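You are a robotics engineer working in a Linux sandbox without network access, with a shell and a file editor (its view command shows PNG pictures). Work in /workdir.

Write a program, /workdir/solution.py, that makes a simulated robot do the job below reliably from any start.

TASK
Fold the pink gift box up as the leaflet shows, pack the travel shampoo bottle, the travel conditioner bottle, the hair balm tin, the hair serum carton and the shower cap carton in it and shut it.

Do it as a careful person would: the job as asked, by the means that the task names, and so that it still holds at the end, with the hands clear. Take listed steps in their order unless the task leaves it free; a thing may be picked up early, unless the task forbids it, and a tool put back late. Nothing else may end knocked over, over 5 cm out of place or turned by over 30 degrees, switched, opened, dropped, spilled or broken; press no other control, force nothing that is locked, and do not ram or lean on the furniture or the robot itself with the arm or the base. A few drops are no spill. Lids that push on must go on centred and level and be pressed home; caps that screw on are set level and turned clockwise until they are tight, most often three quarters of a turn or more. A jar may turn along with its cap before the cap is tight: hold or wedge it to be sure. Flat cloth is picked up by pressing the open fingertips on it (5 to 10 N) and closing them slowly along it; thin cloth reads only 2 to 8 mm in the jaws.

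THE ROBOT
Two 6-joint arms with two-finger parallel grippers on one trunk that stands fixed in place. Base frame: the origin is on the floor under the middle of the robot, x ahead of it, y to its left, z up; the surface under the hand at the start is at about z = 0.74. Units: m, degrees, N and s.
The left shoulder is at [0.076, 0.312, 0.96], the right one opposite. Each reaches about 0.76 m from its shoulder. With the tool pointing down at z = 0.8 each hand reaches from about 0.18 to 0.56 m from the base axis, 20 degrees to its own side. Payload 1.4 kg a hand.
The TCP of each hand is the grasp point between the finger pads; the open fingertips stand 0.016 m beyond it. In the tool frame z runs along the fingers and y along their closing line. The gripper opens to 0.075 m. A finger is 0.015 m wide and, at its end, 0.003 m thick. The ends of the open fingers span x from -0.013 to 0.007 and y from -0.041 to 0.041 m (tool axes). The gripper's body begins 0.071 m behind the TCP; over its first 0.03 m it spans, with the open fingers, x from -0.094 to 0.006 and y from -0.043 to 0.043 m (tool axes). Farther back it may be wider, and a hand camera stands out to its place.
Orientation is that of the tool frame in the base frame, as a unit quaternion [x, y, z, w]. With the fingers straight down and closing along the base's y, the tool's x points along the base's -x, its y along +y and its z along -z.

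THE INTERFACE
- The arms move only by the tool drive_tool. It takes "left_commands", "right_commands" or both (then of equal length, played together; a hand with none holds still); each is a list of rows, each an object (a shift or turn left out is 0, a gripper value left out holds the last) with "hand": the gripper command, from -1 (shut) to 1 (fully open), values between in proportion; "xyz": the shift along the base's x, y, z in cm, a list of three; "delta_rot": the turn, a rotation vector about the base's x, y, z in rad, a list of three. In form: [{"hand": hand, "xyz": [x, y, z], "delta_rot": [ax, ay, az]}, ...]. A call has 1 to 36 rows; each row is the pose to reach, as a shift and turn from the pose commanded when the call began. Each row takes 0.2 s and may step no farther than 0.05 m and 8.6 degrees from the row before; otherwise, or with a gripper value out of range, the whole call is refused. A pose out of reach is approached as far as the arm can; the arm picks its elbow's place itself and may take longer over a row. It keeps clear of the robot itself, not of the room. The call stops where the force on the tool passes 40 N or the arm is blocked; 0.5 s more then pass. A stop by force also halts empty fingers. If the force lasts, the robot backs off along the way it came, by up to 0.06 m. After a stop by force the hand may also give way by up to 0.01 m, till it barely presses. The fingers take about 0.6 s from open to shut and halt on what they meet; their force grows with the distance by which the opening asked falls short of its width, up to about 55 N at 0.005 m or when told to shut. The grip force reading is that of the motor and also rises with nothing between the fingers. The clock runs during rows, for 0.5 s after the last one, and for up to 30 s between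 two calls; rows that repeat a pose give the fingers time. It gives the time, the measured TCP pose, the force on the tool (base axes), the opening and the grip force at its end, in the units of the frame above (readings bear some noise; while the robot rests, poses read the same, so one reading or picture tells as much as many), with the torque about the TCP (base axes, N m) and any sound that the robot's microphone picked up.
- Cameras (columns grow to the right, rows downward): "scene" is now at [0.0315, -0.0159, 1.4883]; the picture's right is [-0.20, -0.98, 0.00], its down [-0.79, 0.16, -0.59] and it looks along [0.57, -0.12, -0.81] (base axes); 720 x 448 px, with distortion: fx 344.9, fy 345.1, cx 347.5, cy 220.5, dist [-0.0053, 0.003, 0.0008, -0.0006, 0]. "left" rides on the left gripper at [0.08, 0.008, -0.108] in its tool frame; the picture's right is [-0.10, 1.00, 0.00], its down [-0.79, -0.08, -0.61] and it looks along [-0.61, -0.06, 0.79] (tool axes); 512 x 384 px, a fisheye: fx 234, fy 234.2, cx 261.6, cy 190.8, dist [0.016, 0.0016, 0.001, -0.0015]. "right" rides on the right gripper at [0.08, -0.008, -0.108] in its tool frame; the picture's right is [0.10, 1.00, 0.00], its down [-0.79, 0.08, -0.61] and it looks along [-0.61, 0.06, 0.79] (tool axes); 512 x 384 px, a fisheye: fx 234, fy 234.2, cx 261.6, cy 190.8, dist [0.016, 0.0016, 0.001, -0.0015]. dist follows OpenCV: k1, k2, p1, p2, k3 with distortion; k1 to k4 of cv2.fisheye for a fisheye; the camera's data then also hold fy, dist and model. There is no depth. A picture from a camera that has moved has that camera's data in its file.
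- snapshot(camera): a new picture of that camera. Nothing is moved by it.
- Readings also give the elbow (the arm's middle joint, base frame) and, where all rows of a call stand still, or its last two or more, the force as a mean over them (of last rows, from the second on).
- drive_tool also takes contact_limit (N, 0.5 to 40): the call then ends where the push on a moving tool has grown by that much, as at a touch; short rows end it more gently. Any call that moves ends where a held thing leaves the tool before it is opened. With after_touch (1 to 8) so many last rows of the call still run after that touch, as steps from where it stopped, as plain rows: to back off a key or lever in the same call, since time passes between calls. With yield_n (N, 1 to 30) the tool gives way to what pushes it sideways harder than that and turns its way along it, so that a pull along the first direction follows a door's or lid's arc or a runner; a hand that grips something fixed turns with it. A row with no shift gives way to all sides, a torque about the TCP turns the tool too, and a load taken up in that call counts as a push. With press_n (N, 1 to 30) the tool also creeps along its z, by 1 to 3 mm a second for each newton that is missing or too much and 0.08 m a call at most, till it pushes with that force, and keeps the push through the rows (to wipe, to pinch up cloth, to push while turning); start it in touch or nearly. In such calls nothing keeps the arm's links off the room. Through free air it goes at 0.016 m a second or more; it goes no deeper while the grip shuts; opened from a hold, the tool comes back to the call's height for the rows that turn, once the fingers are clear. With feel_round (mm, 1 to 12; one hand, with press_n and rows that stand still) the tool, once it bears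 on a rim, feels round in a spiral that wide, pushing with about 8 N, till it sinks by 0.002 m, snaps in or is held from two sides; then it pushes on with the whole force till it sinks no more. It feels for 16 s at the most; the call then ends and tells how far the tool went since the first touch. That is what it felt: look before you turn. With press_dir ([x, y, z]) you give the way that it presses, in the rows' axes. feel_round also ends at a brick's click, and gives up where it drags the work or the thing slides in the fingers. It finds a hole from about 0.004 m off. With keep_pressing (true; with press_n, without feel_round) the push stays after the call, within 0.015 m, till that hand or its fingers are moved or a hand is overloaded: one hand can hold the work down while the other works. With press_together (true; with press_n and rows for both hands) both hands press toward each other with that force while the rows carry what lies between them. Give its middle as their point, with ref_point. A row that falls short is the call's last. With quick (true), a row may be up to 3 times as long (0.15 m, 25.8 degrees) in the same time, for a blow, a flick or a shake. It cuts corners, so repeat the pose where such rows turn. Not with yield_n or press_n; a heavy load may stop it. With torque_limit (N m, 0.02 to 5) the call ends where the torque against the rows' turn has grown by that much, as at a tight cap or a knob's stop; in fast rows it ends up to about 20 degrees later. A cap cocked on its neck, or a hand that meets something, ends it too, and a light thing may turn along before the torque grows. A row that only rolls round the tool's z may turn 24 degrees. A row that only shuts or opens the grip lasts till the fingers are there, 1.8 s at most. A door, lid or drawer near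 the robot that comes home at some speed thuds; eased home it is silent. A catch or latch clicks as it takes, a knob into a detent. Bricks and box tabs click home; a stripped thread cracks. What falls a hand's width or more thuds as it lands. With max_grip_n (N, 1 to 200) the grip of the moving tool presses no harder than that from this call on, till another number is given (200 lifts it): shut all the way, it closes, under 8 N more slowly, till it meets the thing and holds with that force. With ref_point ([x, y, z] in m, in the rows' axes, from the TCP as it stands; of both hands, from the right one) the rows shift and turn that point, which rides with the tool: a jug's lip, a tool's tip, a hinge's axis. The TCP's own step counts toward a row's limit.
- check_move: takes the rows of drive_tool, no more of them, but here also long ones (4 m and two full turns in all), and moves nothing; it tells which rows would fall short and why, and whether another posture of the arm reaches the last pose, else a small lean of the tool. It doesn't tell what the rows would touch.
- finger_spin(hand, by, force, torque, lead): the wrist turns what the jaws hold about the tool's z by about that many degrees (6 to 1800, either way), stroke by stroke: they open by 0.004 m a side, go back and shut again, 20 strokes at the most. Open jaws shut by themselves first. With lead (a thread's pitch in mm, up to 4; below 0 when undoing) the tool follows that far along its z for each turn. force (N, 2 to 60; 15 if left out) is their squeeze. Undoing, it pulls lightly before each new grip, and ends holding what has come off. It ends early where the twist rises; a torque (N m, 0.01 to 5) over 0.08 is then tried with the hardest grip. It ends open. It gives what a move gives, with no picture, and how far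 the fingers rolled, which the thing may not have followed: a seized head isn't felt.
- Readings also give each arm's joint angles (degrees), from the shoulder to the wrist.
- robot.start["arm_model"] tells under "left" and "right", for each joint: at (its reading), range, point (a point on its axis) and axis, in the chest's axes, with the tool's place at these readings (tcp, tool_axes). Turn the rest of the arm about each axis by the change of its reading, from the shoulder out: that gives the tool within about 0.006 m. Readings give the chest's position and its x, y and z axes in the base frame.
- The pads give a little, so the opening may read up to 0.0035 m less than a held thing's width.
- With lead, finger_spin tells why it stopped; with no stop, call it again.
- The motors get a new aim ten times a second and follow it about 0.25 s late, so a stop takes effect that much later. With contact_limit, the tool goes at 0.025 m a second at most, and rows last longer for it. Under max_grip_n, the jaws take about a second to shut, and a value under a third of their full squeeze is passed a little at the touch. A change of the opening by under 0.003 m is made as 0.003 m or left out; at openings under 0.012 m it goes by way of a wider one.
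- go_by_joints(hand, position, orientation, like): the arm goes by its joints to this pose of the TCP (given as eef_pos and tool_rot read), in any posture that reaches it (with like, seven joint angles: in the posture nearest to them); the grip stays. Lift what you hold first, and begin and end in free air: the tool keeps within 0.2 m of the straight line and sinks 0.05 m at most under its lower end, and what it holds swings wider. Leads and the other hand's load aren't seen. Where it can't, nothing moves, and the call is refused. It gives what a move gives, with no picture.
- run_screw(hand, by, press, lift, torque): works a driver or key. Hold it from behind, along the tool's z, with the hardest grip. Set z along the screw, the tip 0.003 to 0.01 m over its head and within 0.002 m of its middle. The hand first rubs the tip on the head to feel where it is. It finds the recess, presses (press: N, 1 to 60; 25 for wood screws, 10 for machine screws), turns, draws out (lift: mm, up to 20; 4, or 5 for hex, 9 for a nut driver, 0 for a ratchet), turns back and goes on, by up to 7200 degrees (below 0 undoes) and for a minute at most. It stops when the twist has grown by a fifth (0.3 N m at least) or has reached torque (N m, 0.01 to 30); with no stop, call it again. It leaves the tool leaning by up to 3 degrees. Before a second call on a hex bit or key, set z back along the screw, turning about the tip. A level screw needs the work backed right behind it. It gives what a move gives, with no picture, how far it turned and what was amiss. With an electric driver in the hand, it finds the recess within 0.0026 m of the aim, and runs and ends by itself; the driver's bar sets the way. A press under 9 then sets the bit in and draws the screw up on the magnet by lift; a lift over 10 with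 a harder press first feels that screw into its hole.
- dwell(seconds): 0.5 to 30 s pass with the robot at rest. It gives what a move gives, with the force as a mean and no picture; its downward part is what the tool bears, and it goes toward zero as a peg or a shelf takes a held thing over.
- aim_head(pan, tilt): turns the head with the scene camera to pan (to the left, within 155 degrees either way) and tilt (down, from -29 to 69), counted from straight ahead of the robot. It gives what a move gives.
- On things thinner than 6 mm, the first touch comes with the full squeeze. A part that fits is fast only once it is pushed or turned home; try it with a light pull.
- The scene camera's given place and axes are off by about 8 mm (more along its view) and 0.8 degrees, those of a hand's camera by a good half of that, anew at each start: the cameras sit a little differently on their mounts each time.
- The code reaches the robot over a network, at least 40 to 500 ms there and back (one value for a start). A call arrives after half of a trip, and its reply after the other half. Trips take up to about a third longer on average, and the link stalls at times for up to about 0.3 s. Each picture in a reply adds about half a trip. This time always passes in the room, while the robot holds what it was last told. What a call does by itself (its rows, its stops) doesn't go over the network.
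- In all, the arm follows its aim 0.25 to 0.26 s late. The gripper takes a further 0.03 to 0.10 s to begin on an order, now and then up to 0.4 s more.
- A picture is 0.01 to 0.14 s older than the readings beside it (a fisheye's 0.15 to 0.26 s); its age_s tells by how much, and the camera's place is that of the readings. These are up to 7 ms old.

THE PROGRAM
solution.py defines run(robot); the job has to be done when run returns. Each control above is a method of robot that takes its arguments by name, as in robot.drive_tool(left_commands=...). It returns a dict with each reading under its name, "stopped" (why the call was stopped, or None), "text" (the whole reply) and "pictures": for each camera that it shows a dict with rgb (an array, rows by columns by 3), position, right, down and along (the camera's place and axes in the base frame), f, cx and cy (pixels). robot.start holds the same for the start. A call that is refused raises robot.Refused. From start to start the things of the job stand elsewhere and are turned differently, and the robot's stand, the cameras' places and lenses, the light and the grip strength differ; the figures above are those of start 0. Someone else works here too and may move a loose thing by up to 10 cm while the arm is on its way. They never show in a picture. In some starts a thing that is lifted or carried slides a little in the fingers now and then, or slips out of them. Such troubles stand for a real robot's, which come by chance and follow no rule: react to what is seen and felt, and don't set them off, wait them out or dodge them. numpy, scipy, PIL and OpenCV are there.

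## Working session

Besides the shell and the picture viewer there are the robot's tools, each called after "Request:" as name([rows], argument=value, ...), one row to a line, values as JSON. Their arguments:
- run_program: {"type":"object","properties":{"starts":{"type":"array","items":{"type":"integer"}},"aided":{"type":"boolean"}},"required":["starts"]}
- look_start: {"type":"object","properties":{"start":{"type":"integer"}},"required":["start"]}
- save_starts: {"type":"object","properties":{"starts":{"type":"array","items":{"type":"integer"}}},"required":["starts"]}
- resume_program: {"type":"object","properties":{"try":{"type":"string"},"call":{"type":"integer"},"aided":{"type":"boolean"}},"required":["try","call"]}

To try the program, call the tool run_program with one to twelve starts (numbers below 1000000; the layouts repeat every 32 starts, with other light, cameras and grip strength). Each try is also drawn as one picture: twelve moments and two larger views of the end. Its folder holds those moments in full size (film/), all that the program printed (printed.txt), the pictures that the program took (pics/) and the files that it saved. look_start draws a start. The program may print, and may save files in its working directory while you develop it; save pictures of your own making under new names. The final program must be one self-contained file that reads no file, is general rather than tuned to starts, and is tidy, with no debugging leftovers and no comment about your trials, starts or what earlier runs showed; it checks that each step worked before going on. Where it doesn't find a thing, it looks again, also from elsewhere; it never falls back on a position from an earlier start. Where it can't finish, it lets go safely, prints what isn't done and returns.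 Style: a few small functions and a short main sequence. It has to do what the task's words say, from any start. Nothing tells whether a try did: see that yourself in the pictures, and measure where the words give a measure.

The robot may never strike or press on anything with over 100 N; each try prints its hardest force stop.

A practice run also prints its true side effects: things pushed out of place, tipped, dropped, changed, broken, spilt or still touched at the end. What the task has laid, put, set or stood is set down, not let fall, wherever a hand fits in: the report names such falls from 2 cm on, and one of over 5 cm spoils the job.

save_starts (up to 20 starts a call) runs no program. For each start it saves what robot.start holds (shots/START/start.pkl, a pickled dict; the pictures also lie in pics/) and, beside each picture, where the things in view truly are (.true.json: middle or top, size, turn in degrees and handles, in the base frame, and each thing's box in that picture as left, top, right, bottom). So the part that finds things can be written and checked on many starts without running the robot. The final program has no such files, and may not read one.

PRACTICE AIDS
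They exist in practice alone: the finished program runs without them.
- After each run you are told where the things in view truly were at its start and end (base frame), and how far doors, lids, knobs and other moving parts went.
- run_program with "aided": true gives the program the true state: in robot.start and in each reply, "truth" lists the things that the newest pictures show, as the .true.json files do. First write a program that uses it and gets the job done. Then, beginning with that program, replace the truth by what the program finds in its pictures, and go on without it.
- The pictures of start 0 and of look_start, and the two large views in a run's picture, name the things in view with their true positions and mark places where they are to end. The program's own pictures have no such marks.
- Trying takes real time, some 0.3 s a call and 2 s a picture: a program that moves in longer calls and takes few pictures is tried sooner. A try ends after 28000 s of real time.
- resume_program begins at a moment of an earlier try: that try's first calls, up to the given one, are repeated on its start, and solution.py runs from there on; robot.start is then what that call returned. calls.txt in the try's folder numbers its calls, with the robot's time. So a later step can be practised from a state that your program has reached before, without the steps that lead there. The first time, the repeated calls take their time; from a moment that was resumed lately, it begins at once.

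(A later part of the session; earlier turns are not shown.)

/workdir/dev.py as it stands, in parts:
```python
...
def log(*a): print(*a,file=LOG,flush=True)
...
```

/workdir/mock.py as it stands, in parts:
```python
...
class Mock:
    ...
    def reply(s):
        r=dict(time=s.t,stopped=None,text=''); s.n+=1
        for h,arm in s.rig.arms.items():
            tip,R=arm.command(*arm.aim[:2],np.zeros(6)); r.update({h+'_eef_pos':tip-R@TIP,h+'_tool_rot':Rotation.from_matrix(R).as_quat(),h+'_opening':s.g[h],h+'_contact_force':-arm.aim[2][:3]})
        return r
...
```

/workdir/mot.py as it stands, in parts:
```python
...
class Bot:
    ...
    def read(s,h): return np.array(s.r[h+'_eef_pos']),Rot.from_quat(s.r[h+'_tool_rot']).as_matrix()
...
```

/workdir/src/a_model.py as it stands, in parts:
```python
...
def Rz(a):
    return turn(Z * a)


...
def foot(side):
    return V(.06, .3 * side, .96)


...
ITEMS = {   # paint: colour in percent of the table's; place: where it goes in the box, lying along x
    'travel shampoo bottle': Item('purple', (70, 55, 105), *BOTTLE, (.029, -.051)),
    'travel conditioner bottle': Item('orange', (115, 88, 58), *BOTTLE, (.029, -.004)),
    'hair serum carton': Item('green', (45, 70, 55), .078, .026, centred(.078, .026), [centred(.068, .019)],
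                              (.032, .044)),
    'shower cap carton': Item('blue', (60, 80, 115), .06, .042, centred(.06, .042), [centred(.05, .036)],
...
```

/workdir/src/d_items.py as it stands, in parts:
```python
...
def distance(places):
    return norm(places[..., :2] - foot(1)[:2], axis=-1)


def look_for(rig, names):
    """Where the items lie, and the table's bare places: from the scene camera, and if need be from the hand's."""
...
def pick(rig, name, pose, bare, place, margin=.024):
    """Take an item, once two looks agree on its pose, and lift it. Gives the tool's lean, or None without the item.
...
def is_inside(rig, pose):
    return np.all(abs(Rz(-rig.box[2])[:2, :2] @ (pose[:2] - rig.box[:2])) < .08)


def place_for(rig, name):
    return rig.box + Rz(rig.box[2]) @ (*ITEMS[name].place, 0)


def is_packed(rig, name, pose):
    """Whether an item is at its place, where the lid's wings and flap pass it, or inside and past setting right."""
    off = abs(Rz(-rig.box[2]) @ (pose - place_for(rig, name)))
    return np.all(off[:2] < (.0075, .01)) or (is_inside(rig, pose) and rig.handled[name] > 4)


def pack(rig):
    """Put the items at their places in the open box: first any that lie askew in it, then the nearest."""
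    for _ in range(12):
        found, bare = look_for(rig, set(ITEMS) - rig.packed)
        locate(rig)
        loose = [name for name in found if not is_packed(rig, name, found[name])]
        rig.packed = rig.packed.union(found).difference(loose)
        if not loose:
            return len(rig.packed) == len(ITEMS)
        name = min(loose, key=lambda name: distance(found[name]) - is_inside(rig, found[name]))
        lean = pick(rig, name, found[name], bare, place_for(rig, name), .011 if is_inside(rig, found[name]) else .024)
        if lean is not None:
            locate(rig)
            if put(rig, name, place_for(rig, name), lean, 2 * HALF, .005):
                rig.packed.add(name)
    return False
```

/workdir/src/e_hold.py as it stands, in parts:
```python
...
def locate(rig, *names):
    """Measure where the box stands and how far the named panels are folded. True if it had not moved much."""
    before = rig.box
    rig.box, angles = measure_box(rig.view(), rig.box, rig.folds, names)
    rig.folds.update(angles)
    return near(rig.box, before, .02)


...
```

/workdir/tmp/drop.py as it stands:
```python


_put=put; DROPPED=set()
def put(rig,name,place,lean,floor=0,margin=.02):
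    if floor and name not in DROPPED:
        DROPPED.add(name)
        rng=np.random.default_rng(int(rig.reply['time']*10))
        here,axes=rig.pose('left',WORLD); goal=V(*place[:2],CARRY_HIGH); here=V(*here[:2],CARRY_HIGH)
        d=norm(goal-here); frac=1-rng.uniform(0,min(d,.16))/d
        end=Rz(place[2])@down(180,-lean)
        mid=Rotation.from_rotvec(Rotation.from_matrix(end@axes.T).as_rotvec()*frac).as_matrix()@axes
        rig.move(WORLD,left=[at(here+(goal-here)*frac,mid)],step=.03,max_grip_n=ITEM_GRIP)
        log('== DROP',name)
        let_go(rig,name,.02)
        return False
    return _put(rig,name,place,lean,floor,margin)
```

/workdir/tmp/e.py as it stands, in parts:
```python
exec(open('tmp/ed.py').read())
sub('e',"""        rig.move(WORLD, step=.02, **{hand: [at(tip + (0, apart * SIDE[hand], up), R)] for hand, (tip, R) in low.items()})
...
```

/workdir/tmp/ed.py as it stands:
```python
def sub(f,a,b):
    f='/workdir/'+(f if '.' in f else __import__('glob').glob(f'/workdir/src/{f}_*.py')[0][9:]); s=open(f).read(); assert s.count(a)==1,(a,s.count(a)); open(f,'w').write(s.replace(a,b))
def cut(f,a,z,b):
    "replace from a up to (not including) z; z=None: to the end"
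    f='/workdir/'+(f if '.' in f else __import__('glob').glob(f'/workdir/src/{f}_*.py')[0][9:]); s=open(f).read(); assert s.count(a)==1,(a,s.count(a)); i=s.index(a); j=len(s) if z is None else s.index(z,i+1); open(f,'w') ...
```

Request:
run_program(starts=[60,64,75,76,81,87,88,92], aided=true)

```text
start 60: the program ran to its end; ended at 910 s after 473 calls; force stops 0; side effects: hair balm tin was let fall 3 cm into its place; picture: runs/084_start60/film.png
truly, at the start (base frame, m): pink gift box middle [0.5, -0.082, 0.741], turned 167.0 degrees; travel shampoo bottle middle [0.378, 0.189, 0.75], turned 159.0 degrees; pink gift box inside top [0.499, -0.084, 0.743], turned 167.0 degrees; travel conditioner bottle middle [0.666, 0.236, 0.75], turned -77.0 degrees; hair balm tin middle [0.547, 0.404, 0.75], turned -109.0 degrees; hair serum carton middle [0.517, 0.285, 0.75], turned -86.0 degrees; shower cap carton middle [0.4, 0.296, 0.749], turned 161.0 degrees; pink gift box right side middle [0.386, -0.057, 0.741], turned to 0.0 degrees (shut 90.0, open 0.0); pink gift box right back ear middle [0.362, -0.165, 0.741], turned to 0.0 degrees (shut 90.0, open 0.0); pink gift box right front ear middle [0.411, 0.053, 0.741], turned to -0.0 degrees (shut 90.0, open 0.0); pink gift box right lid wing middle [0.348, -0.275, 0.741], turned to 0.0 degrees (shut 90.0, open 0.0); pink gift box back wall middle [0.476, -0.191, 0.741], turned to -0.0 degrees (shut 90.0, open 0.0); pink gift box front wall middle [0.524, 0.026, 0.741], turned to -0.0 degrees (shut 90.0, open 0.0); pink gift box wall top middle [0.53, 0.053, 0.741], turned to -0.0 degrees (shut 90.0, open 0.0); pink gift box inner wall middle [0.536, 0.08, 0.741], turned to -0.0 degrees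 (shut 90.0, open 0.0); pink gift box lid middle [0.453, -0.295, 0.741], turned to 0.0 degrees (shut 90.0, open 0.0)
truly, at the end (base frame, m): pink gift box middle [0.404, -0.011, 0.741], turned 176.0 degrees; travel shampoo bottle middle [0.427, -0.063, 0.753], turned 176.0 degrees; pink gift box inside top [0.404, -0.013, 0.743], turned 176.0 degrees; travel conditioner bottle middle [0.43, -0.015, 0.753], turned 178.0 degrees; hair balm tin middle [0.381, 0.035, 0.773], turned -109.0 degrees; hair serum carton middle [0.439, 0.031, 0.753], turned -4.0 degrees; shower cap carton middle [0.362, 0.033, 0.752], turned 176.0 degrees; blue switch cap middle [0.42, -0.55, 0.747], turned -90.0 degrees; red switch cap middle [0.45, -0.485, 0.747], turned -90.0 degrees; pink gift box lid flap middle [0.383, -0.315, 0.777], turned to 64.9 degrees (shut 90.0, open 0.0); hairdryer fan motor middle [0.525, -0.565, 0.772], turned -90.0 degrees; teal hairdryer housing middle [0.424, -0.711, 0.767], turned -86.0 degrees; pink gift box right lid wing middle [0.305, -0.224, 0.769], turned to 98.4 degrees (shut 90.0, open 0.0); copper heater coil middle [0.575, -0.485, 0.774], turned -90.0 degrees; pink gift box lid middle [0.389, -0.228, 0.75], turned to 3.8 degrees (shut 90.0, open 0.0); pink gift box left lid wing middle [0.473, -0.235, 0.769], turned to 98.8 degrees (shut 90.0, open 0.0)
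truly, parts that move: pink gift box right side turns from 90 (shut) to 0 (open) degrees: 0 at the start, -0.2 to 142.4 on the way, 89 at the end; pink gift box right back ear turns from 90 (shut) to 0 (open) degrees: 0 at the start, -13.2 to 167.1 on the way, 91.9 at the end; pink gift box right front ear turns from 90 (shut) to 0 (open) degrees: -0 at the start, -12.9 to 156.4 on the way, 89.6 at the end; pink gift box right lid wing turns from 90 (shut) to 0 (open) degrees: 0 at the start, 0 to 172 on the way, 98.4 at the end; pink gift box back wall turns from 90 (shut) to 0 (open) degrees: -0 at the start, -0.3 to 90.5 on the way, 1.4 at the end; pink gift box front wall turns from 90 (shut) to 0 (open) degrees: -0 at the start, -0.1 to 90.7 on the way, 89.5 at the end; pink gift box wall top turns from 90 (shut) to 0 (open) degrees: -0 at the start, -0 to 96.7 on the way, 80.6 at the end; pink gift box inner wall turns from 90 (shut) to 0 (open) degrees: -0 at the start, -0 to 107.5 on the way, 98.4 at the end
Stopped: five tries to pack the items failed. Not done: pack the items, shut the lid

start 64: the program ran to its end; ended at 1037 s after 491 calls; force stops 0; side effects: travel balm was dropped, not set down; travel conditioner was dropped, not set down; travel conditioner bottle was let fall 5 cm into its place; hair balm tin was let fall 5 cm into its place; picture: runs/084_start64/film.png
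truly, at the start (base frame, m): pink gift box middle [0.461, -0.174, 0.741], turned 164.0 degrees; travel shampoo bottle middle [0.52, 0.21, 0.75], turned -56.0 degrees; pink gift box inside top [0.461, -0.176, 0.743], turned 164.0 degrees; travel conditioner bottle middle [0.324, 0.156, 0.75], turned 165.0 degrees; hair balm tin middle [0.475, 0.343, 0.75], turned 72.0 degrees; hair serum carton middle [0.641, 0.108, 0.75], turned 29.0 degrees; shower cap carton middle [0.51, 0.11, 0.749], turned -103.0 degrees; pink gift box right side middle [0.35, -0.141, 0.741], turned to 0.0 degrees (shut 90.0, open 0.0); pink gift box right front ear middle [0.381, -0.034, 0.741], turned to -0.0 degrees (shut 90.0, open 0.0); pink gift box right back ear middle [0.319, -0.248, 0.741], turned to 0.0 degrees (shut 90.0, open 0.0); pink gift box front wall middle [0.492, -0.067, 0.741], turned to -0.0 degrees (shut 90.0, open 0.0); pink gift box wall top middle [0.5, -0.04, 0.741], turned to -0.0 degrees (shut 90.0, open 0.0); pink gift box back wall middle [0.43, -0.281, 0.741], turned to -0.0 degrees (shut 90.0, open 0.0); pink gift box inner wall middle [0.508, -0.014, 0.741], turned to 0.0 degrees (shut 90.0, open 0.0); pink gift box right lid wing middle [0.298, -0.356, 0.741], turned to 0.0 degrees (shut 90.0, open 0.0); pink gift box left side middle [0.573, -0.207, 0.741], turned to 0.0 degrees (shut 90.0, open 0.0)
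truly, at the end (base frame, m): pink gift box middle [0.39, 0.013, 0.741], turned 175.0 degrees; travel shampoo bottle middle [0.375, -0.044, 0.762], turned -1.0 degrees; pink gift box inside top [0.39, 0.012, 0.743], turned 175.0 degrees; travel conditioner bottle middle [0.42, 0.008, 0.753], turned 176.0 degrees; hair balm tin middle [0.344, -0.002, 0.753], turned 70.0 degrees; hair serum carton middle [0.428, 0.055, 0.753], turned -5.0 degrees; shower cap carton middle [0.356, 0.054, 0.752], turned -4.0 degrees; red switch cap middle [0.45, -0.585, 0.747], turned -90.0 degrees; blue switch cap middle [0.42, -0.65, 0.747], turned -90.0 degrees; hairdryer fan motor middle [0.525, -0.665, 0.772], turned -90.0 degrees; copper heater coil middle [0.575, -0.585, 0.774], turned -90.0 degrees; teal hairdryer housing middle [0.424, -0.811, 0.767], turned -86.0 degrees
truly, parts that move: pink gift box right side turns from 90 (shut) to 0 (open) degrees: 0 at the start, -0.1 to 142.6 on the way, 89.8 at the end; pink gift box right front ear turns from 90 (shut) to 0 (open) degrees: -0 at the start, -13.3 to 157.1 on the way, 89.6 at the end; pink gift box right back ear turns from 90 (shut) to 0 (open) degrees: 0 at the start, -13.6 to 167.5 on the way, 89.4 at the end; pink gift box front wall turns from 90 (shut) to 0 (open) degrees: -0 at the start, -0 to 90.7 on the way, 89.5 at the end; pink gift box wall top turns from 90 (shut) to 0 (open) degrees: -0 at the start, -0.5 to 97.5 on the way, 81.7 at the end; pink gift box back wall turns from 90 (shut) to 0 (open) degrees: -0 at the start, -0.1 to 90.5 on the way, 87.6 at the end; pink gift box inner wall turns from 90 (shut) to 0 (open) degrees: 0 at the start, 0 to 107.9 on the way, 97.4 at the end; pink gift box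 right lid wing turns from 90 (shut) to 0 (open) degrees: 0 at the start, 0 to 172 on the way, 99.4 at the end

start 75: the program ran to its end; ended at 1371 s after 642 calls; force stops 0; side effects: none; picture: runs/084_start75/film.png
truly, at the start (base frame, m): pink gift box middle [0.382, -0.1, 0.741], turned 149.0 degrees; travel shampoo bottle middle [0.544, 0.126, 0.75], turned 162.0 degrees; pink gift box inside top [0.381, -0.101, 0.743], turned 149.0 degrees; travel conditioner bottle middle [0.294, 0.149, 0.75], turned 92.0 degrees; hair balm tin middle [0.658, 0.285, 0.75], turned 15.0 degrees; hair serum carton middle [0.477, 0.277, 0.75], turned -10.0 degrees; shower cap carton middle [0.67, 0.173, 0.749], turned -123.0 degrees; pink gift box right side middle [0.282, -0.041, 0.741], turned to 0.0 degrees (shut 90.0, open 0.0); pink gift box right front ear middle [0.339, 0.056, 0.741], turned to -0.0 degrees (shut 90.0, open 0.0); pink gift box right back ear middle [0.226, -0.136, 0.741], turned to 0.0 degrees (shut 90.0, open 0.0); pink gift box front wall middle [0.439, -0.004, 0.741], turned to -0.0 degrees (shut 90.0, open 0.0); pink gift box back wall middle [0.325, -0.196, 0.741], turned to -0.0 degrees (shut 90.0, open 0.0); pink gift box wall top middle [0.453, 0.02, 0.741], turned to -0.0 degrees (shut 90.0, open 0.0); pink gift box inner wall middle [0.467, 0.044, 0.741], turned to 0.0 degrees (shut 90.0, open 0.0); pink gift box right lid wing middle [0.179, -0.236, 0.741], turned to 0.0 degrees (shut 90.0, open 0.0); pink gift box left side middle [0.482, -0.159, 0.741], turned to 0.0 degrees (shut 90.0, open 0.0)
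truly, at the end (base frame, m): pink gift box middle [0.407, 0.094, 0.741], turned -91.0 degrees; travel shampoo bottle middle [0.457, 0.124, 0.753], turned -90.0 degrees; pink gift box inside top [0.408, 0.094, 0.743], turned -91.0 degrees; travel conditioner bottle middle [0.369, 0.138, 0.774], turned -83.0 degrees; hair balm tin middle [0.354, 0.081, 0.753], turned 12.0 degrees; hair serum carton middle [0.365, 0.145, 0.753], turned 87.0 degrees; shower cap carton middle [0.351, 0.03, 0.779], turned -88.0 degrees; blue switch cap middle [0.42, -0.6, 0.747], turned -90.0 degrees; red switch cap middle [0.45, -0.535, 0.747], turned -90.0 degrees; hairdryer fan motor middle [0.525, -0.615, 0.772], turned -90.0 degrees; copper heater coil middle [0.575, -0.535, 0.774], turned -90.0 degrees; teal hairdryer housing middle [0.424, -0.761, 0.767], turned -86.0 degrees; pink gift box left side middle [0.408, 0.186, 0.766], turned to 88.8 degrees (shut 90.0, open 0.0); pink gift box wall top middle [0.323, 0.096, 0.791], turned to 82.4 degrees (shut 90.0, open 0.0); white lint filter middle [0.625, -0.615, 0.751], turned -90.0 degrees; pink gift box front wall middle [0.32, 0.096, 0.766], turned to 89.5 degrees (shut 90.0, open 0.0)
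truly, parts that move: pink gift box right side turns from 90 (shut) to 0 (open) degrees: 0 at the start, -0.1 to 143.4 on the way, 89.4 at the end; pink gift box right front ear turns from 90 (shut) to 0 (open) degrees: -0 at the start, -19.8 to 155.6 on the way, 89.6 at the end; pink gift box right back ear turns from 90 (shut) to 0 (open) degrees: 0 at the start, -19.7 to 168.2 on the way, 93.9 at the end; pink gift box front wall turns from 90 (shut) to 0 (open) degrees: -0 at the start, -0.1 to 90.8 on the way, 89.5 at the end; pink gift box back wall turns from 90 (shut) to 0 (open) degrees: -0 at the start, -0.3 to 90.5 on the way, 5.9 at the end; pink gift box wall top turns from 90 (shut) to 0 (open) degrees: -0 at the start, -0 to 97 on the way, 82.4 at the end; pink gift box inner wall turns from 90 (shut) to 0 (open) degrees: 0 at the start, 0 to 108.4 on the way, 96.7 at the end; pink gift box right lid wing turns from 90 (shut) to 0 (open) degrees: 0 at the start, 0 to 172 on the way, 99.1 at the end
Stopped: five tries to pack the items failed. Not done: pack the items, shut the lid

start 76: the program ran to its end; ended at 1202 s after 557 calls; force stops 1, the hardest at 40 N; side effects: travel cap was dropped, not set down; travel shampoo was dropped, not set down; travel balm was dropped, not set down; travel serum was dropped, not set down; travel shampoo bottle was let fall 6 cm into its place; hair balm tin was let fall 7 cm into its place; picture: runs/084_start76/film.png
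truly, at the start (base frame, m): pink gift box middle [0.487, -0.28, 0.741], turned -177.0 degrees; travel shampoo bottle middle [0.405, -0.04, 0.75], turned -32.0 degrees; pink gift box inside top [0.487, -0.281, 0.743], turned -177.0 degrees; travel conditioner bottle middle [0.386, 0.117, 0.75], turned -26.0 degrees; hair balm tin middle [0.481, 0.189, 0.75], turned 82.0 degrees; hair serum carton middle [0.669, -0.019, 0.75], turned 142.0 degrees; shower cap carton middle [0.508, 0.02, 0.749], turned 129.0 degrees; pink gift box right front ear middle [0.364, -0.174, 0.741], turned to -0.0 degrees (shut 90.0, open 0.0); pink gift box right side middle [0.371, -0.287, 0.741], turned to 0.0 degrees (shut 90.0, open 0.0); pink gift box inner wall middle [0.477, -0.113, 0.741], turned to -0.0 degrees (shut 90.0, open 0.0); pink gift box wall top middle [0.479, -0.141, 0.741], turned to -0.0 degrees (shut 90.0, open 0.0); pink gift box front wall middle [0.48, -0.169, 0.741], turned to -0.0 degrees (shut 90.0, open 0.0); pink gift box right back ear middle [0.378, -0.397, 0.741], turned to 0.0 degrees (shut 90.0, open 0.0); pink gift box left front ear middle [0.596, -0.16, 0.741], turned to -0.0 degrees (shut 90.0, open 0.0)
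truly, at the end (base frame, m): pink gift box middle [0.395, -0.037, 0.741], turned 174.0 degrees; travel shampoo bottle middle [0.417, -0.087, 0.753], turned -5.0 degrees; pink gift box inside top [0.395, -0.038, 0.743], turned 174.0 degrees; travel conditioner bottle middle [0.438, -0.041, 0.753], turned -6.0 degrees; hair balm tin middle [0.348, -0.062, 0.753], turned 84.0 degrees; hair serum carton middle [0.431, 0.006, 0.753], turned 175.0 degrees; shower cap carton middle [0.357, 0.013, 0.764], turned 174.0 degrees; red switch cap middle [0.45, -0.685, 0.747], turned -90.0 degrees; blue switch cap middle [0.42, -0.75, 0.747], turned -90.0 degrees; pink gift box lid middle [0.383, -0.149, 0.859], turned to 47.2 degrees (shut 90.0, open 0.0); pink gift box right lid wing middle [0.301, -0.121, 0.861], turned to 98.7 degrees (shut 90.0, open 0.0); pink gift box lid flap middle [0.385, -0.124, 0.946], turned to 66.7 degrees (shut 90.0, open 0.0); copper heater coil middle [0.575, -0.685, 0.774], turned -90.0 degrees; hairdryer fan motor middle [0.525, -0.765, 0.772], turned -90.0 degrees; pink gift box left lid wing middle [0.469, -0.14, 0.861], turned to 95.2 degrees (shut 90.0, open 0.0); pink gift box back wall middle [0.384, -0.139, 0.76], turned to 47.3 degrees (shut 90.0, open 0.0)
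truly, parts that move: pink gift box right front ear turns from 90 (shut) to 0 (open) degrees: -0 at the start, -19.7 to 155.3 on the way, 89.6 at the end; pink gift box right side turns from 90 (shut) to 0 (open) degrees: 0 at the start, -0.1 to 143.4 on the way, 89.9 at the end; pink gift box inner wall turns from 90 (shut) to 0 (open) degrees: -0 at the start, -0 to 108.9 on the way, 86.7 at the end; pink gift box wall top turns from 90 (shut) to 0 (open) degrees: -0 at the start, -0.1 to 97.9 on the way, 92.5 at the end; pink gift box front wall turns from 90 (shut) to 0 (open) degrees: -0 at the start, -0 to 90.8 on the way, 89.4 at the end; pink gift box right back ear turns from 90 (shut) to 0 (open) degrees: 0 at the start, -19.7 to 171.9 on the way, 89.1 at the end; pink gift box left front ear turns from 90 (shut) to 0 (open) degrees: -0 at the start, -12.3 to 150.7 on the way, 89.6 at the end; pink gift box right lid wing turns from 90 (shut) to 0 (open) degrees: 0 at the start, 0 to 172 on the way, 98.7 at the end
Stopped: the box could not be taken by its front. Not done: shut the lid

start 81: the program ran to its end; ended at 1026 s after 486 calls; force stops 0; side effects: travel shampoo was dropped, not set down; travel balm was dropped, not set down; travel shampoo bottle was let fall 5 cm into its place; hair balm tin was let fall 6 cm into its place; picture: runs/084_start81/film.png
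truly, at the start (base frame, m): pink gift box middle [0.484, -0.224, 0.741], turned 172.0 degrees; travel shampoo bottle middle [0.48, 0.018, 0.75], turned -31.0 degrees; pink gift box inside top [0.484, -0.225, 0.743], turned 172.0 degrees; travel conditioner bottle middle [0.528, 0.264, 0.75], turned -114.0 degrees; hair balm tin middle [0.515, 0.145, 0.75], turned 138.0 degrees; hair serum carton middle [0.632, 0.093, 0.75], turned 8.0 degrees; shower cap carton middle [0.257, 0.07, 0.749], turned -82.0 degrees; pink gift box right front ear middle [0.384, -0.097, 0.741], turned to -0.0 degrees (shut 90.0, open 0.0); pink gift box right side middle [0.369, -0.208, 0.741], turned to 0.0 degrees (shut 90.0, open 0.0); pink gift box front wall middle [0.499, -0.113, 0.741], turned to -0.0 degrees (shut 90.0, open 0.0); pink gift box wall top middle [0.503, -0.086, 0.741], turned to -0.0 degrees (shut 90.0, open 0.0); pink gift box inner wall middle [0.506, -0.059, 0.741], turned to 0.0 degrees (shut 90.0, open 0.0); pink gift box right back ear middle [0.354, -0.318, 0.741], turned to 0.0 degrees (shut 90.0, open 0.0); pink gift box back wall middle [0.469, -0.334, 0.741], turned to -0.0 degrees (shut 90.0, open 0.0); pink gift box left front ear middle [0.614, -0.128, 0.741], turned to -0.0 degrees (shut 90.0, open 0.0); pink gift box left side middle [0.599, -0.239, 0.741], turned to 0.0 degrees (shut 90.0, open 0.0)
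truly, at the end (base frame, m): pink gift box middle [0.394, 0.023, 0.741], turned 167.0 degrees; travel shampoo bottle middle [0.412, -0.033, 0.753], turned 170.0 degrees; pink gift box inside top [0.394, 0.022, 0.743], turned 167.0 degrees; travel conditioner bottle middle [0.528, 0.264, 0.75], turned -114.0 degrees; hair balm tin middle [0.352, 0.058, 0.753], turned 125.0 degrees; hair serum carton middle [0.444, 0.188, 0.75], turned -90.0 degrees; shower cap carton middle [0.364, 0.131, 0.761], turned -13.0 degrees; pink gift box lid flap middle [0.327, -0.275, 0.771], turned to 64.8 degrees (shut 90.0, open 0.0); red switch cap middle [0.45, -0.635, 0.747], turned -90.0 degrees; blue switch cap middle [0.42, -0.7, 0.747], turned -90.0 degrees; pink gift box right lid wing middle [0.264, -0.172, 0.768], turned to 98.8 degrees (shut 90.0, open 0.0); pink gift box lid middle [0.346, -0.188, 0.749], turned to -1.9 degrees (shut 90.0, open 0.0); pink gift box left lid wing middle [0.427, -0.209, 0.768], turned to 99.5 degrees (shut 90.0, open 0.0); copper heater coil middle [0.575, -0.635, 0.774], turned -90.0 degrees; hairdryer fan motor middle [0.525, -0.715, 0.772], turned -90.0 degrees
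truly, parts that move: pink gift box right front ear turns from 90 (shut) to 0 (open) degrees: -0 at the start, -17.5 to 157 on the way, 89.6 at the end; pink gift box right side turns from 90 (shut) to 0 (open) degrees: 0 at the start, -0.2 to 142.6 on the way, 91 at the end; pink gift box front wall turns from 90 (shut) to 0 (open) degrees: -0 at the start, -0 to 90.8 on the way, 89.4 at the end; pink gift box wall top turns from 90 (shut) to 0 (open) degrees: -0 at the start, -0.2 to 98.3 on the way, 86.3 at the end; pink gift box inner wall turns from 90 (shut) to 0 (open) degrees: 0 at the start, 0 to 107.4 on the way, 92.9 at the end; pink gift box right back ear turns from 90 (shut) to 0 (open) degrees: 0 at the start, -17.5 to 169.6 on the way, 93 at the end; pink gift box back wall turns from 90 (shut) to 0 (open) degrees: -0 at the start, -0.1 to 90.6 on the way, 4.4 at the end; pink gift box left front ear turns from 90 (shut) to 0 (open) degrees: -0 at the start, -8.7 to 152.5 on the way, 89.6 at the end
Stopped: the shower cap carton could not be picked up. Not done: pack the items, shut the lid

start 87: the program ran to its end; ended at 1214 s after 598 calls; force stops 1, the hardest at 40 N; side effects: none; picture: runs/084_start87/film.png
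truly, at the start (base frame, m): pink gift box middle [0.457, -0.138, 0.741], turned 163.0 degrees; travel shampoo bottle middle [0.448, 0.113, 0.75], turned -1.0 degrees; pink gift box inside top [0.457, -0.14, 0.743], turned 163.0 degrees; travel conditioner bottle middle [0.486, 0.423, 0.75], turned 103.0 degrees; hair balm tin middle [0.35, 0.113, 0.75], turned -131.0 degrees; hair serum carton middle [0.381, 0.292, 0.75], turned -22.0 degrees; shower cap carton middle [0.632, 0.263, 0.749], turned 89.0 degrees; pink gift box right side middle [0.346, -0.103, 0.741], turned to 0.0 degrees (shut 90.0, open 0.0); pink gift box right front ear middle [0.38, 0.004, 0.741], turned to -0.0 degrees (shut 90.0, open 0.0); pink gift box right back ear middle [0.313, -0.209, 0.741], turned to 0.0 degrees (shut 90.0, open 0.0); pink gift box front wall middle [0.49, -0.032, 0.741], turned to -0.0 degrees (shut 90.0, open 0.0); pink gift box wall top middle [0.499, -0.005, 0.741], turned to -0.0 degrees (shut 90.0, open 0.0); pink gift box inner wall middle [0.507, 0.021, 0.741], turned to -0.0 degrees (shut 90.0, open 0.0); pink gift box back wall middle [0.424, -0.244, 0.741], turned to -0.0 degrees (shut 90.0, open 0.0); pink gift box right lid wing middle [0.29, -0.317, 0.741], turned to 0.0 degrees (shut 90.0, open 0.0); pink gift box left side middle [0.568, -0.173, 0.741], turned to 0.0 degrees (shut 90.0, open 0.0)
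truly, at the end (base frame, m): pink gift box middle [0.405, -0.007, 0.741], turned 175.0 degrees; travel shampoo bottle middle [0.432, -0.06, 0.761], turned -4.0 degrees; pink gift box inside top [0.405, -0.009, 0.743], turned 175.0 degrees; travel conditioner bottle middle [0.438, -0.013, 0.761], turned -4.0 degrees; hair balm tin middle [0.355, -0.036, 0.753], turned -151.0 degrees; hair serum carton middle [0.443, 0.033, 0.753], turned -5.0 degrees; shower cap carton middle [0.367, 0.036, 0.752], turned -3.0 degrees; blue switch cap middle [0.42, -0.6, 0.747], turned -90.0 degrees; red switch cap middle [0.45, -0.535, 0.747], turned -90.0 degrees; hairdryer fan motor middle [0.525, -0.615, 0.772], turned -90.0 degrees; copper heater coil middle [0.575, -0.535, 0.774], turned -90.0 degrees; teal hairdryer housing middle [0.424, -0.761, 0.767], turned -86.0 degrees; white lint filter middle [0.625, -0.615, 0.751], turned -90.0 degrees
truly, parts that move: pink gift box right side turns from 90 (shut) to 0 (open) degrees: 0 at the start, -0.1 to 143.1 on the way, 89.6 at the end; pink gift box right front ear turns from 90 (shut) to 0 (open) degrees: -0 at the start, -18.9 to 154.7 on the way, 89.6 at the end; pink gift box right back ear turns from 90 (shut) to 0 (open) degrees: 0 at the start, -18.9 to 166.9 on the way, 92.9 at the end; pink gift box front wall turns from 90 (shut) to 0 (open) degrees: -0 at the start, -0.1 to 90.8 on the way, 89.5 at the end; pink gift box wall top turns from 90 (shut) to 0 (open) degrees: -0 at the start, -0 to 97.5 on the way, 81.3 at the end; pink gift box inner wall turns from 90 (shut) to 0 (open) degrees: -0 at the start, -0 to 108.5 on the way, 97.7 at the end; pink gift box back wall turns from 90 (shut) to 0 (open) degrees: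 -0 at the start, -0.1 to 90.6 on the way, 87.9 at the end; pink gift box right lid wing turns from 90 (shut) to 0 (open) degrees: 0 at the start, -0.5 to 172 on the way, 99.5 at the end

start 88: the program ran to its end; ended at 829 s after 446 calls; force stops 0; side effects: travel balm was dropped, not set down; hair balm tin was let fall 6 cm into its place; picture: runs/084_start88/film.png
truly, at the start (base frame, m): pink gift box middle [0.488, -0.088, 0.741], turned -168.0 degrees; travel shampoo bottle middle [0.397, 0.324, 0.75], turned -12.0 degrees; pink gift box inside top [0.488, -0.09, 0.743], turned -168.0 degrees; travel conditioner bottle middle [0.551, 0.221, 0.75], turned -33.0 degrees; hair balm tin middle [0.424, 0.224, 0.75], turned -152.0 degrees; hair serum carton middle [0.307, 0.155, 0.75], turned 105.0 degrees; shower cap carton middle [0.506, 0.389, 0.749], turned -101.0 degrees; pink gift box right front ear middle [0.35, -0.003, 0.741], turned to -0.0 degrees (shut 90.0, open 0.0); pink gift box right side middle [0.375, -0.113, 0.741], turned to 0.0 degrees (shut 90.0, open 0.0); pink gift box front wall middle [0.464, 0.021, 0.741], turned to -0.0 degrees (shut 90.0, open 0.0); pink gift box wall top middle [0.458, 0.048, 0.741], turned to -0.0 degrees (shut 90.0, open 0.0); pink gift box inner wall middle [0.452, 0.075, 0.741], turned to -0.0 degrees (shut 90.0, open 0.0); pink gift box right back ear middle [0.399, -0.221, 0.741], turned to 0.0 degrees (shut 90.0, open 0.0); pink gift box back wall middle [0.512, -0.197, 0.741], turned to -0.0 degrees (shut 90.0, open 0.0); pink gift box left front ear middle [0.577, 0.047, 0.741], turned to -0.0 degrees (shut 90.0, open 0.0); pink gift box left side middle [0.601, -0.063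, 0.741], turned to 0.0 degrees (shut 90.0, open 0.0)
truly, at the end (base frame, m): pink gift box middle [0.398, -0.004, 0.741], turned 175.0 degrees; travel shampoo bottle middle [0.422, -0.058, 0.753], turned -5.0 degrees; pink gift box inside top [0.398, -0.006, 0.743], turned 175.0 degrees; travel conditioner bottle middle [0.417, -0.007, 0.761], turned -9.0 degrees; hair balm tin middle [0.348, -0.031, 0.753], turned -153.0 degrees; hair serum carton middle [0.436, 0.037, 0.753], turned 175.0 degrees; shower cap carton middle [0.357, 0.04, 0.752], turned 176.0 degrees; blue switch cap middle [0.42, -0.6, 0.747], turned -90.0 degrees; red switch cap middle [0.45, -0.535, 0.747], turned -90.0 degrees; hairdryer fan motor middle [0.525, -0.615, 0.772], turned -90.0 degrees; copper heater coil middle [0.575, -0.535, 0.774], turned -90.0 degrees; teal hairdryer housing middle [0.424, -0.761, 0.767], turned -86.0 degrees; white lint filter middle [0.625, -0.615, 0.751], turned -90.0 degrees
truly, parts that move: pink gift box right front ear turns from 90 (shut) to 0 (open) degrees: -0 at the start, -18 to 156.6 on the way, 89.6 at the end; pink gift box right side turns from 90 (shut) to 0 (open) degrees: 0 at the start, -0.1 to 142.7 on the way, 89.9 at the end; pink gift box front wall turns from 90 (shut) to 0 (open) degrees: -0 at the start, -0.1 to 90.9 on the way, 89.5 at the end; pink gift box wall top turns from 90 (shut) to 0 (open) degrees: -0 at the start, -0 to 98.1 on the way, 81.9 at the end; pink gift box inner wall turns from 90 (shut) to 0 (open) degrees: -0 at the start, -0 to 109.1 on the way, 97.2 at the end; pink gift box right back ear turns from 90 (shut) to 0 (open) degrees: 0 at the start, -17.9 to 170 on the way, 89.4 at the end; pink gift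 box back wall turns from 90 (shut) to 0 (open) degrees: -0 at the start, -0.1 to 90.6 on the way, 87.6 at the end; pink gift box left front ear turns from 90 (shut) to 0 (open) degrees: -0 at the start, -7.8 to 151.7 on the way, 89.6 at the end

start 92: the program ran to its end; ended at 1117 s after 556 calls; force stops 0; side effects: travel balm was dropped, not set down; hair balm tin was let fall 5 cm into its place; hair serum carton was let fall 5 cm into its place; picture: runs/084_start92/film.png
truly, at the start (base frame, m): pink gift box middle [0.5, -0.082, 0.741], turned 167.0 degrees; travel shampoo bottle middle [0.378, 0.189, 0.75], turned 159.0 degrees; pink gift box inside top [0.499, -0.084, 0.743], turned 167.0 degrees; travel conditioner bottle middle [0.666, 0.236, 0.75], turned -77.0 degrees; hair balm tin middle [0.547, 0.404, 0.75], turned -109.0 degrees; hair serum carton middle [0.517, 0.285, 0.75], turned -86.0 degrees; shower cap carton middle [0.4, 0.296, 0.749], turned 161.0 degrees; pink gift box right side middle [0.386, -0.057, 0.741], turned to 0.0 degrees (shut 90.0, open 0.0); pink gift box right front ear middle [0.411, 0.053, 0.741], turned to -0.0 degrees (shut 90.0, open 0.0); pink gift box right back ear middle [0.362, -0.165, 0.741], turned to 0.0 degrees (shut 90.0, open 0.0); pink gift box front wall middle [0.524, 0.026, 0.741], turned to -0.0 degrees (shut 90.0, open 0.0); pink gift box wall top middle [0.53, 0.053, 0.741], turned to -0.0 degrees (shut 90.0, open 0.0); pink gift box back wall middle [0.476, -0.191, 0.741], turned to -0.0 degrees (shut 90.0, open 0.0); pink gift box right lid wing middle [0.348, -0.275, 0.741], turned to 0.0 degrees (shut 90.0, open 0.0); pink gift box inner wall middle [0.536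, 0.08, 0.741], turned to -0.0 degrees (shut 90.0, open 0.0); pink gift box lid middle [0.453, -0.295, 0.741], turned to 0.0 degrees (shut 90.0, open 0.0)
truly, at the end (base frame, m): pink gift box middle [0.402, -0.008, 0.741], turned 174.0 degrees; travel shampoo bottle middle [0.426, -0.06, 0.753], turned 176.0 degrees; pink gift box inside top [0.402, -0.01, 0.743], turned 174.0 degrees; travel conditioner bottle middle [0.434, -0.013, 0.769], turned -5.0 degrees; hair balm tin middle [0.367, -0.01, 0.753], turned -90.0 degrees; hair serum carton middle [0.431, 0.036, 0.764], turned -5.0 degrees; shower cap carton middle [0.371, 0.038, 0.752], turned -179.0 degrees; blue switch cap middle [0.42, -0.55, 0.747], turned -90.0 degrees; pink gift box lid flap middle [0.373, -0.312, 0.774], turned to 64.6 degrees (shut 90.0, open 0.0); red switch cap middle [0.45, -0.485, 0.747], turned -90.0 degrees; hairdryer fan motor middle [0.525, -0.565, 0.772], turned -90.0 degrees; teal hairdryer housing middle [0.424, -0.711, 0.767], turned -86.0 degrees; pink gift box right lid wing middle [0.297, -0.218, 0.769], turned to 98.9 degrees (shut 90.0, open 0.0); copper heater coil middle [0.575, -0.485, 0.774], turned -90.0 degrees; pink gift box lid middle [0.381, -0.224, 0.75], turned to -0.6 degrees (shut 90.0, open 0.0); pink gift box left lid wing middle [0.465, -0.234, 0.769], turned to 99.2 degrees (shut 90.0, open 0.0)
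truly, parts that move: pink gift box right side turns from 90 (shut) to 0 (open) degrees: 0 at the start, -0.1 to 142.7 on the way, 89.5 at the end; pink gift box right front ear turns from 90 (shut) to 0 (open) degrees: -0 at the start, -18 to 155.3 on the way, 89.6 at the end; pink gift box right back ear turns from 90 (shut) to 0 (open) degrees: 0 at the start, -17.9 to 166.7 on the way, 91.4 at the end; pink gift box front wall turns from 90 (shut) to 0 (open) degrees: -0 at the start, -0 to 90.7 on the way, 89.4 at the end; pink gift box wall top turns from 90 (shut) to 0 (open) degrees: -0 at the start, -0 to 97.6 on the way, 88.8 at the end; pink gift box back wall turns from 90 (shut) to 0 (open) degrees: -0 at the start, -0.3 to 90.5 on the way, 4.2 at the end; pink gift box right lid wing turns from 90 (shut) to 0 (open) degrees: 0 at the start, -0.1 to 172 on the way, 98.9 at the end; pink gift box inner wall turns from 90 (shut) to 0 (open) degrees: -0 at the start, -0 to 106.5 on the way, 90.4 at the end
Stopped: five tries to pack the items failed. Not done: pack the items, shut the lid
```

```bash
cd /workdir
cat > tmp/dr.py <<'E'
import sys,re,glob
for d in sorted(glob.glob(f'runs/{sys.argv[1]}_start*')):
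    if sys.argv[2:] and d.split('start')[1] not in sys.argv[2:]: continue
    L=open(d+'/log.txt').read().split('\n'); i=next(k for k,l in enumerate(L) if l.startswith('== 18')); out=[]; T={}; box=''
    for k,l in enumerate(L):
        if not l.startswith('  ='):
            for c,v in re.findall(r'(purple|orange|white|green|blue)\[([-\d ]+)\]',l.split('|')[-1]): T[c]=v
        if k<i: continue
        if l.startswith('== DROP'): out.append('\n   DROP '+{'shampoo':'purple','conditioner':'orange','balm':'white','serum':'green','cap':'blue'}[l.split()[3]]); last=out[-1].split()[1]; show=True
        elif 'look_for>view' in l and 'scene' in l and locals().get('show'): out.append(f'[{T[last]}]'); show=False
        elif 'grasp>set_grip' in l: out.append('g'+re.search(r'o(\d+)',l.split(' l[')[1])[1])
        elif 'put>moved' in l and out[-1][0]!='p': out.append('p')
        elif 'put>moved' in l: out[-1]+='p'
        elif 'pick>view' in l: out.append('.')
        elif 'slide_item' in l and out[-1]!='S': out.append('S')
        elif l.startswith('== ->'): out.append('T' if 'True' in l else 'F')
    print(d.split('/')[1],''.join(x if x=='.' else ' '+x for x in out)); print('   end',T)
E
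python3 tmp/dr.py 084 | cut -c1-260
```

```text
084_start60 . g36 
   DROP purple [410 26 3 170 0]. g36 pp. g41 
   DROP blue [380 162 -1 168 0]. g41 pp. g25 
   DROP green [473 144 0 -42 0]. g25 pp. g50 
   DROP white [381 36 23 -109 3]. S. S. g36 
   DROP orange [492 108 0 158 0]. g35 pp F F F F F
   end {'purple': '427 -63 4 176 1', 'orange': '429 -17 3 176 0', 'white': '381 36 23 -109 3', 'green': '439 32 5 -4 1', 'blue': '362 33 4 176 0'}
084_start64 . g35 
   DROP orange [410 18 3 169 0]. g36 pp. g40 
   DROP blue [378 136 -1 5 180].. g40 pp. g25 
   DROP green [433 157 0 -70 0]. g25 pp. g50 
   DROP white [346 -21 3 72 0]. g35 
   DROP purple [442 33 37 -22 18]... g32 pppppppppppppp F T T
   end {'purple': '375 -44 12 -1 38', 'orange': '420 8 3 176 0', 'white': '344 -2 3 70 0', 'green': '428 55 3 -5 0', 'blue': '356 54 2 -4 180'}
084_start75 . g35 
   DROP orange [392 30 11 169 90].. g20 pp. g35 
   DROP purple [481 103 0 -174 0]. g25 
   DROP green [410 143 0 15 180]. g25 pp. g0. g36 pp. S. S.. g50 
   DROP white [385 23 18 -47 82]. S. S.. g41 
   DROP blue [460 116 -1 -64 0]. g41 pppppppppppppp.. g18 pppppppppppppp F. g16 pp. g21 pppppppppppppp. S.. S. F F F F
   end {'purple': '457 124 3 -90 0', 'orange': '369 138 24 -83 180', 'white': '354 81 3 12 180', 'green': '365 145 4 87 180', 'blue': '351 30 29 -88 45'}
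084_start76 . g36 
   DROP orange [362 127 10 -15 137]. g41 
   DROP blue [356 38 14 166 90]. g1. g0. g0. S.. g35 
   DROP purple [412 -67 3 -9 0]. g36 pp. g36 pppppppppppppp. g50 
   DROP white [345 -40 3 82 0]. g50 pp. S.. g25 
   DROP green F [438 26 3 174 0]. g0. g25 pp T F
   end {'purple': '418 -87 3 -5 0', 'orange': '438 -41 3 -6 180', 'white': '348 -62 3 84 0', 'green': '431 6 3 175 0', 'blue': '357 13 14 174 90'}
084_start81 .. g0. S.. g36 
   DROP purple [419 -51 3 176 0]. g40 
   DROP blue [358 107 11 -1 90]. g50 
   DROP white [357 49 3 137 0].. g0. g0. g28. g28. g28. g27. g27 F. g28
   end {'purple': '412 -35 3 170 0', 'orange': '528 264 0 -114 0', 'white': '352 56 3 124 0', 'green': '444 188 2 -91 1', 'blue': '364 130 11 -13 90'}
084_start87 . g50 
   DROP white [387 12 3 -152 180].. g50 pp. g25 
   DROP green [429 115 0 -8 180]. g36 
   DROP purple [381 25 11 -13 90].. g20 pppppp. g20 pppppppppppppp... g0. g36 
   DROP orange F [451 27 11 18 90]. g20 pp.. g20 pp.. g20 pp.. g20 pp. g25 pp. S. S.. g41 
   DROP blue [379 134 -1 12 180]... g41 pp T T
   end {'purple': '432 -62 11 -4 90', 'orange': '438 -13 11 -4 90', 'white': '355 -38 3 -151 180', 'green': '443 33 3 -5 180', 'blue': '367 36 2 -3 180'}
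084_start88 . g25 
   DROP green [372 127 0 139 0]. g35 
   DROP purple [413 30 3 -7 0]. g36 pp. g25 pp. g50 
   DROP white [355 -10 3 -153 0]. g50 pp. g41 
   DROP blue [399 135 -1 -160 0]. g41 pp. g36 
   DROP orange [444 25 24 -11 0]. g36 pp T T
   end {'purple': '424 -59 3 -4 0', 'orange': '416 -9 12 -8 19', 'white': '349 -33 3 -152 0', 'green': '435 35 3 176 0', 'blue': '357 40 2 176 0'}
084_start92 . g36 
   DROP purple [403 44 3 169 0]... g0. g36 pp. g40 
   DROP blue [374 126 -1 172 180]... g42 pp. g26 
   DROP green [442 38 13 -8 14]. g26 pp. g50 
   DROP white F [369 0 14 -113 31]. S. S.. g36 
   DROP orange [441 -11 11 -13 90]. g26 pp. g20. g20 pppppppppppppp. g26 pp F F F F
   end {'purple': '425 -62 3 176 0', 'orange': '434 -14 19 -5 90', 'white': '367 -10 3 -91 0', 'green': '431 36 14 -5 16', 'blue': '371 38 2 -179 180'}
```

```bash
cd /workdir && python3 - <<'E'
exec(open('tmp/ed.py').read())
cut('d','def is_packed(',"        lean = pick(rig, name, found[name], bare, place_for",'''def is_packed(rig, name, pose):
    """Whether an item was set down at its place, clear of the lid's wings and flap, or is in and past setting right."""
    off = abs(Rz(-rig.box[2]) @ (pose - place_for(rig, name)))
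    return (name in rig.packed and all(off[:2] < (.0075, .01))) or (is_inside(rig, pose) and rig.handled[name] > 4)


def next_to_pack(rig, found, names):
    """First what lies fallen or askew in the box; then the tin, which is hard to see on others; then the nearest."""
    def rank(name):
        far = distance(found[name])
        return not is_inside(rig, found[name]), not (ITEMS[name].colour == 'white' and far < .55), far

    return min(names, key=rank)


def pack(rig):
    """Set the items down at their places in the open box."""
    for _ in range(12):
        found, bare = look_for(rig, set(ITEMS) - rig.packed)
        locate(rig)
        loose = [name for name in found if not is_packed(rig, name, found[name])]
        rig.packed = rig.packed.union(found).difference(loose)
        if not loose:
            return len(rig.packed) == len(ITEMS)
        name = next_to_pack(rig, found, loose)
''')
E
sed -n '/^def is_packed/,/^# ---/p' src/d_items.py; grep -n "def foot" -A3 src/a_model.py
python3 - <<'E'
import re,glob,numpy as np
# distances at which the tin was grasped directly / needed sliding
exec(open('/workdir/tmp/lib.py').read())
print(foot(1))
E
```

```text
def is_packed(rig, name, pose):
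    """Whether an item was set down at its place, clear of the lid's wings and flap, or is in and past setting right."""
    off = abs(Rz(-rig.box[2]) @ (pose - place_for(rig, name)))
    return (name in rig.packed and all(off[:2] < (.0075, .01))) or (is_inside(rig, pose) and rig.handled[name] > 4)


def next_to_pack(rig, found, names):
    """First what lies fallen or askew in the box; then the tin, which is hard to see on others; then the nearest."""
    def rank(name):
        far = distance(found[name])
        return not is_inside(rig, found[name]), not (ITEMS[name].colour == 'white' and far < .55), far

    return min(names, key=rank)


def pack(rig):
    """Set the items down at their places in the open box."""
    for _ in range(12):
        found, bare = look_for(rig, set(ITEMS) - rig.packed)
        locate(rig)
        loose = [name for name in found if not is_packed(rig, name, found[name])]
        rig.packed = rig.packed.union(found).difference(loose)
        if not loose:
            return len(rig.packed) == len(ITEMS)
        name = next_to_pack(rig, found, loose)
        lean = pick(rig, name, found[name], bare, place_for(rig, name), .011 if is_inside(rig, found[name]) else .024)
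        if lean is not None:
            locate(rig)
            if put(rig, name, place_for(rig, name), lean, 2 * HALF, .005):
                rig.packed.add(name)
    return False
87:def foot(side):
88-    return V(.06, .3 * side, .96)
89-
90-
[0.1 0.3 1. ]
```

```bash
cd /workdir && python3 - <<'E'
s=open('tmp/drop.py').read()
s=s.replace("    if floor and name not in DROPPED:\n","    if floor and not DROPPED: DROPPED.update(str(n) for n in np.random.default_rng(int(rig.reply['time']*10)).choice(list(ITEMS),3,replace=False))\n    if floor and name not in DROPPED:\n").replace("min(d,.16)","min(d,.09)")
open('tmp/drop.py','w').write(s)
E
./mk -x tmp/drop.py && cp -r src old/src_085
```

```text
(no output)
```

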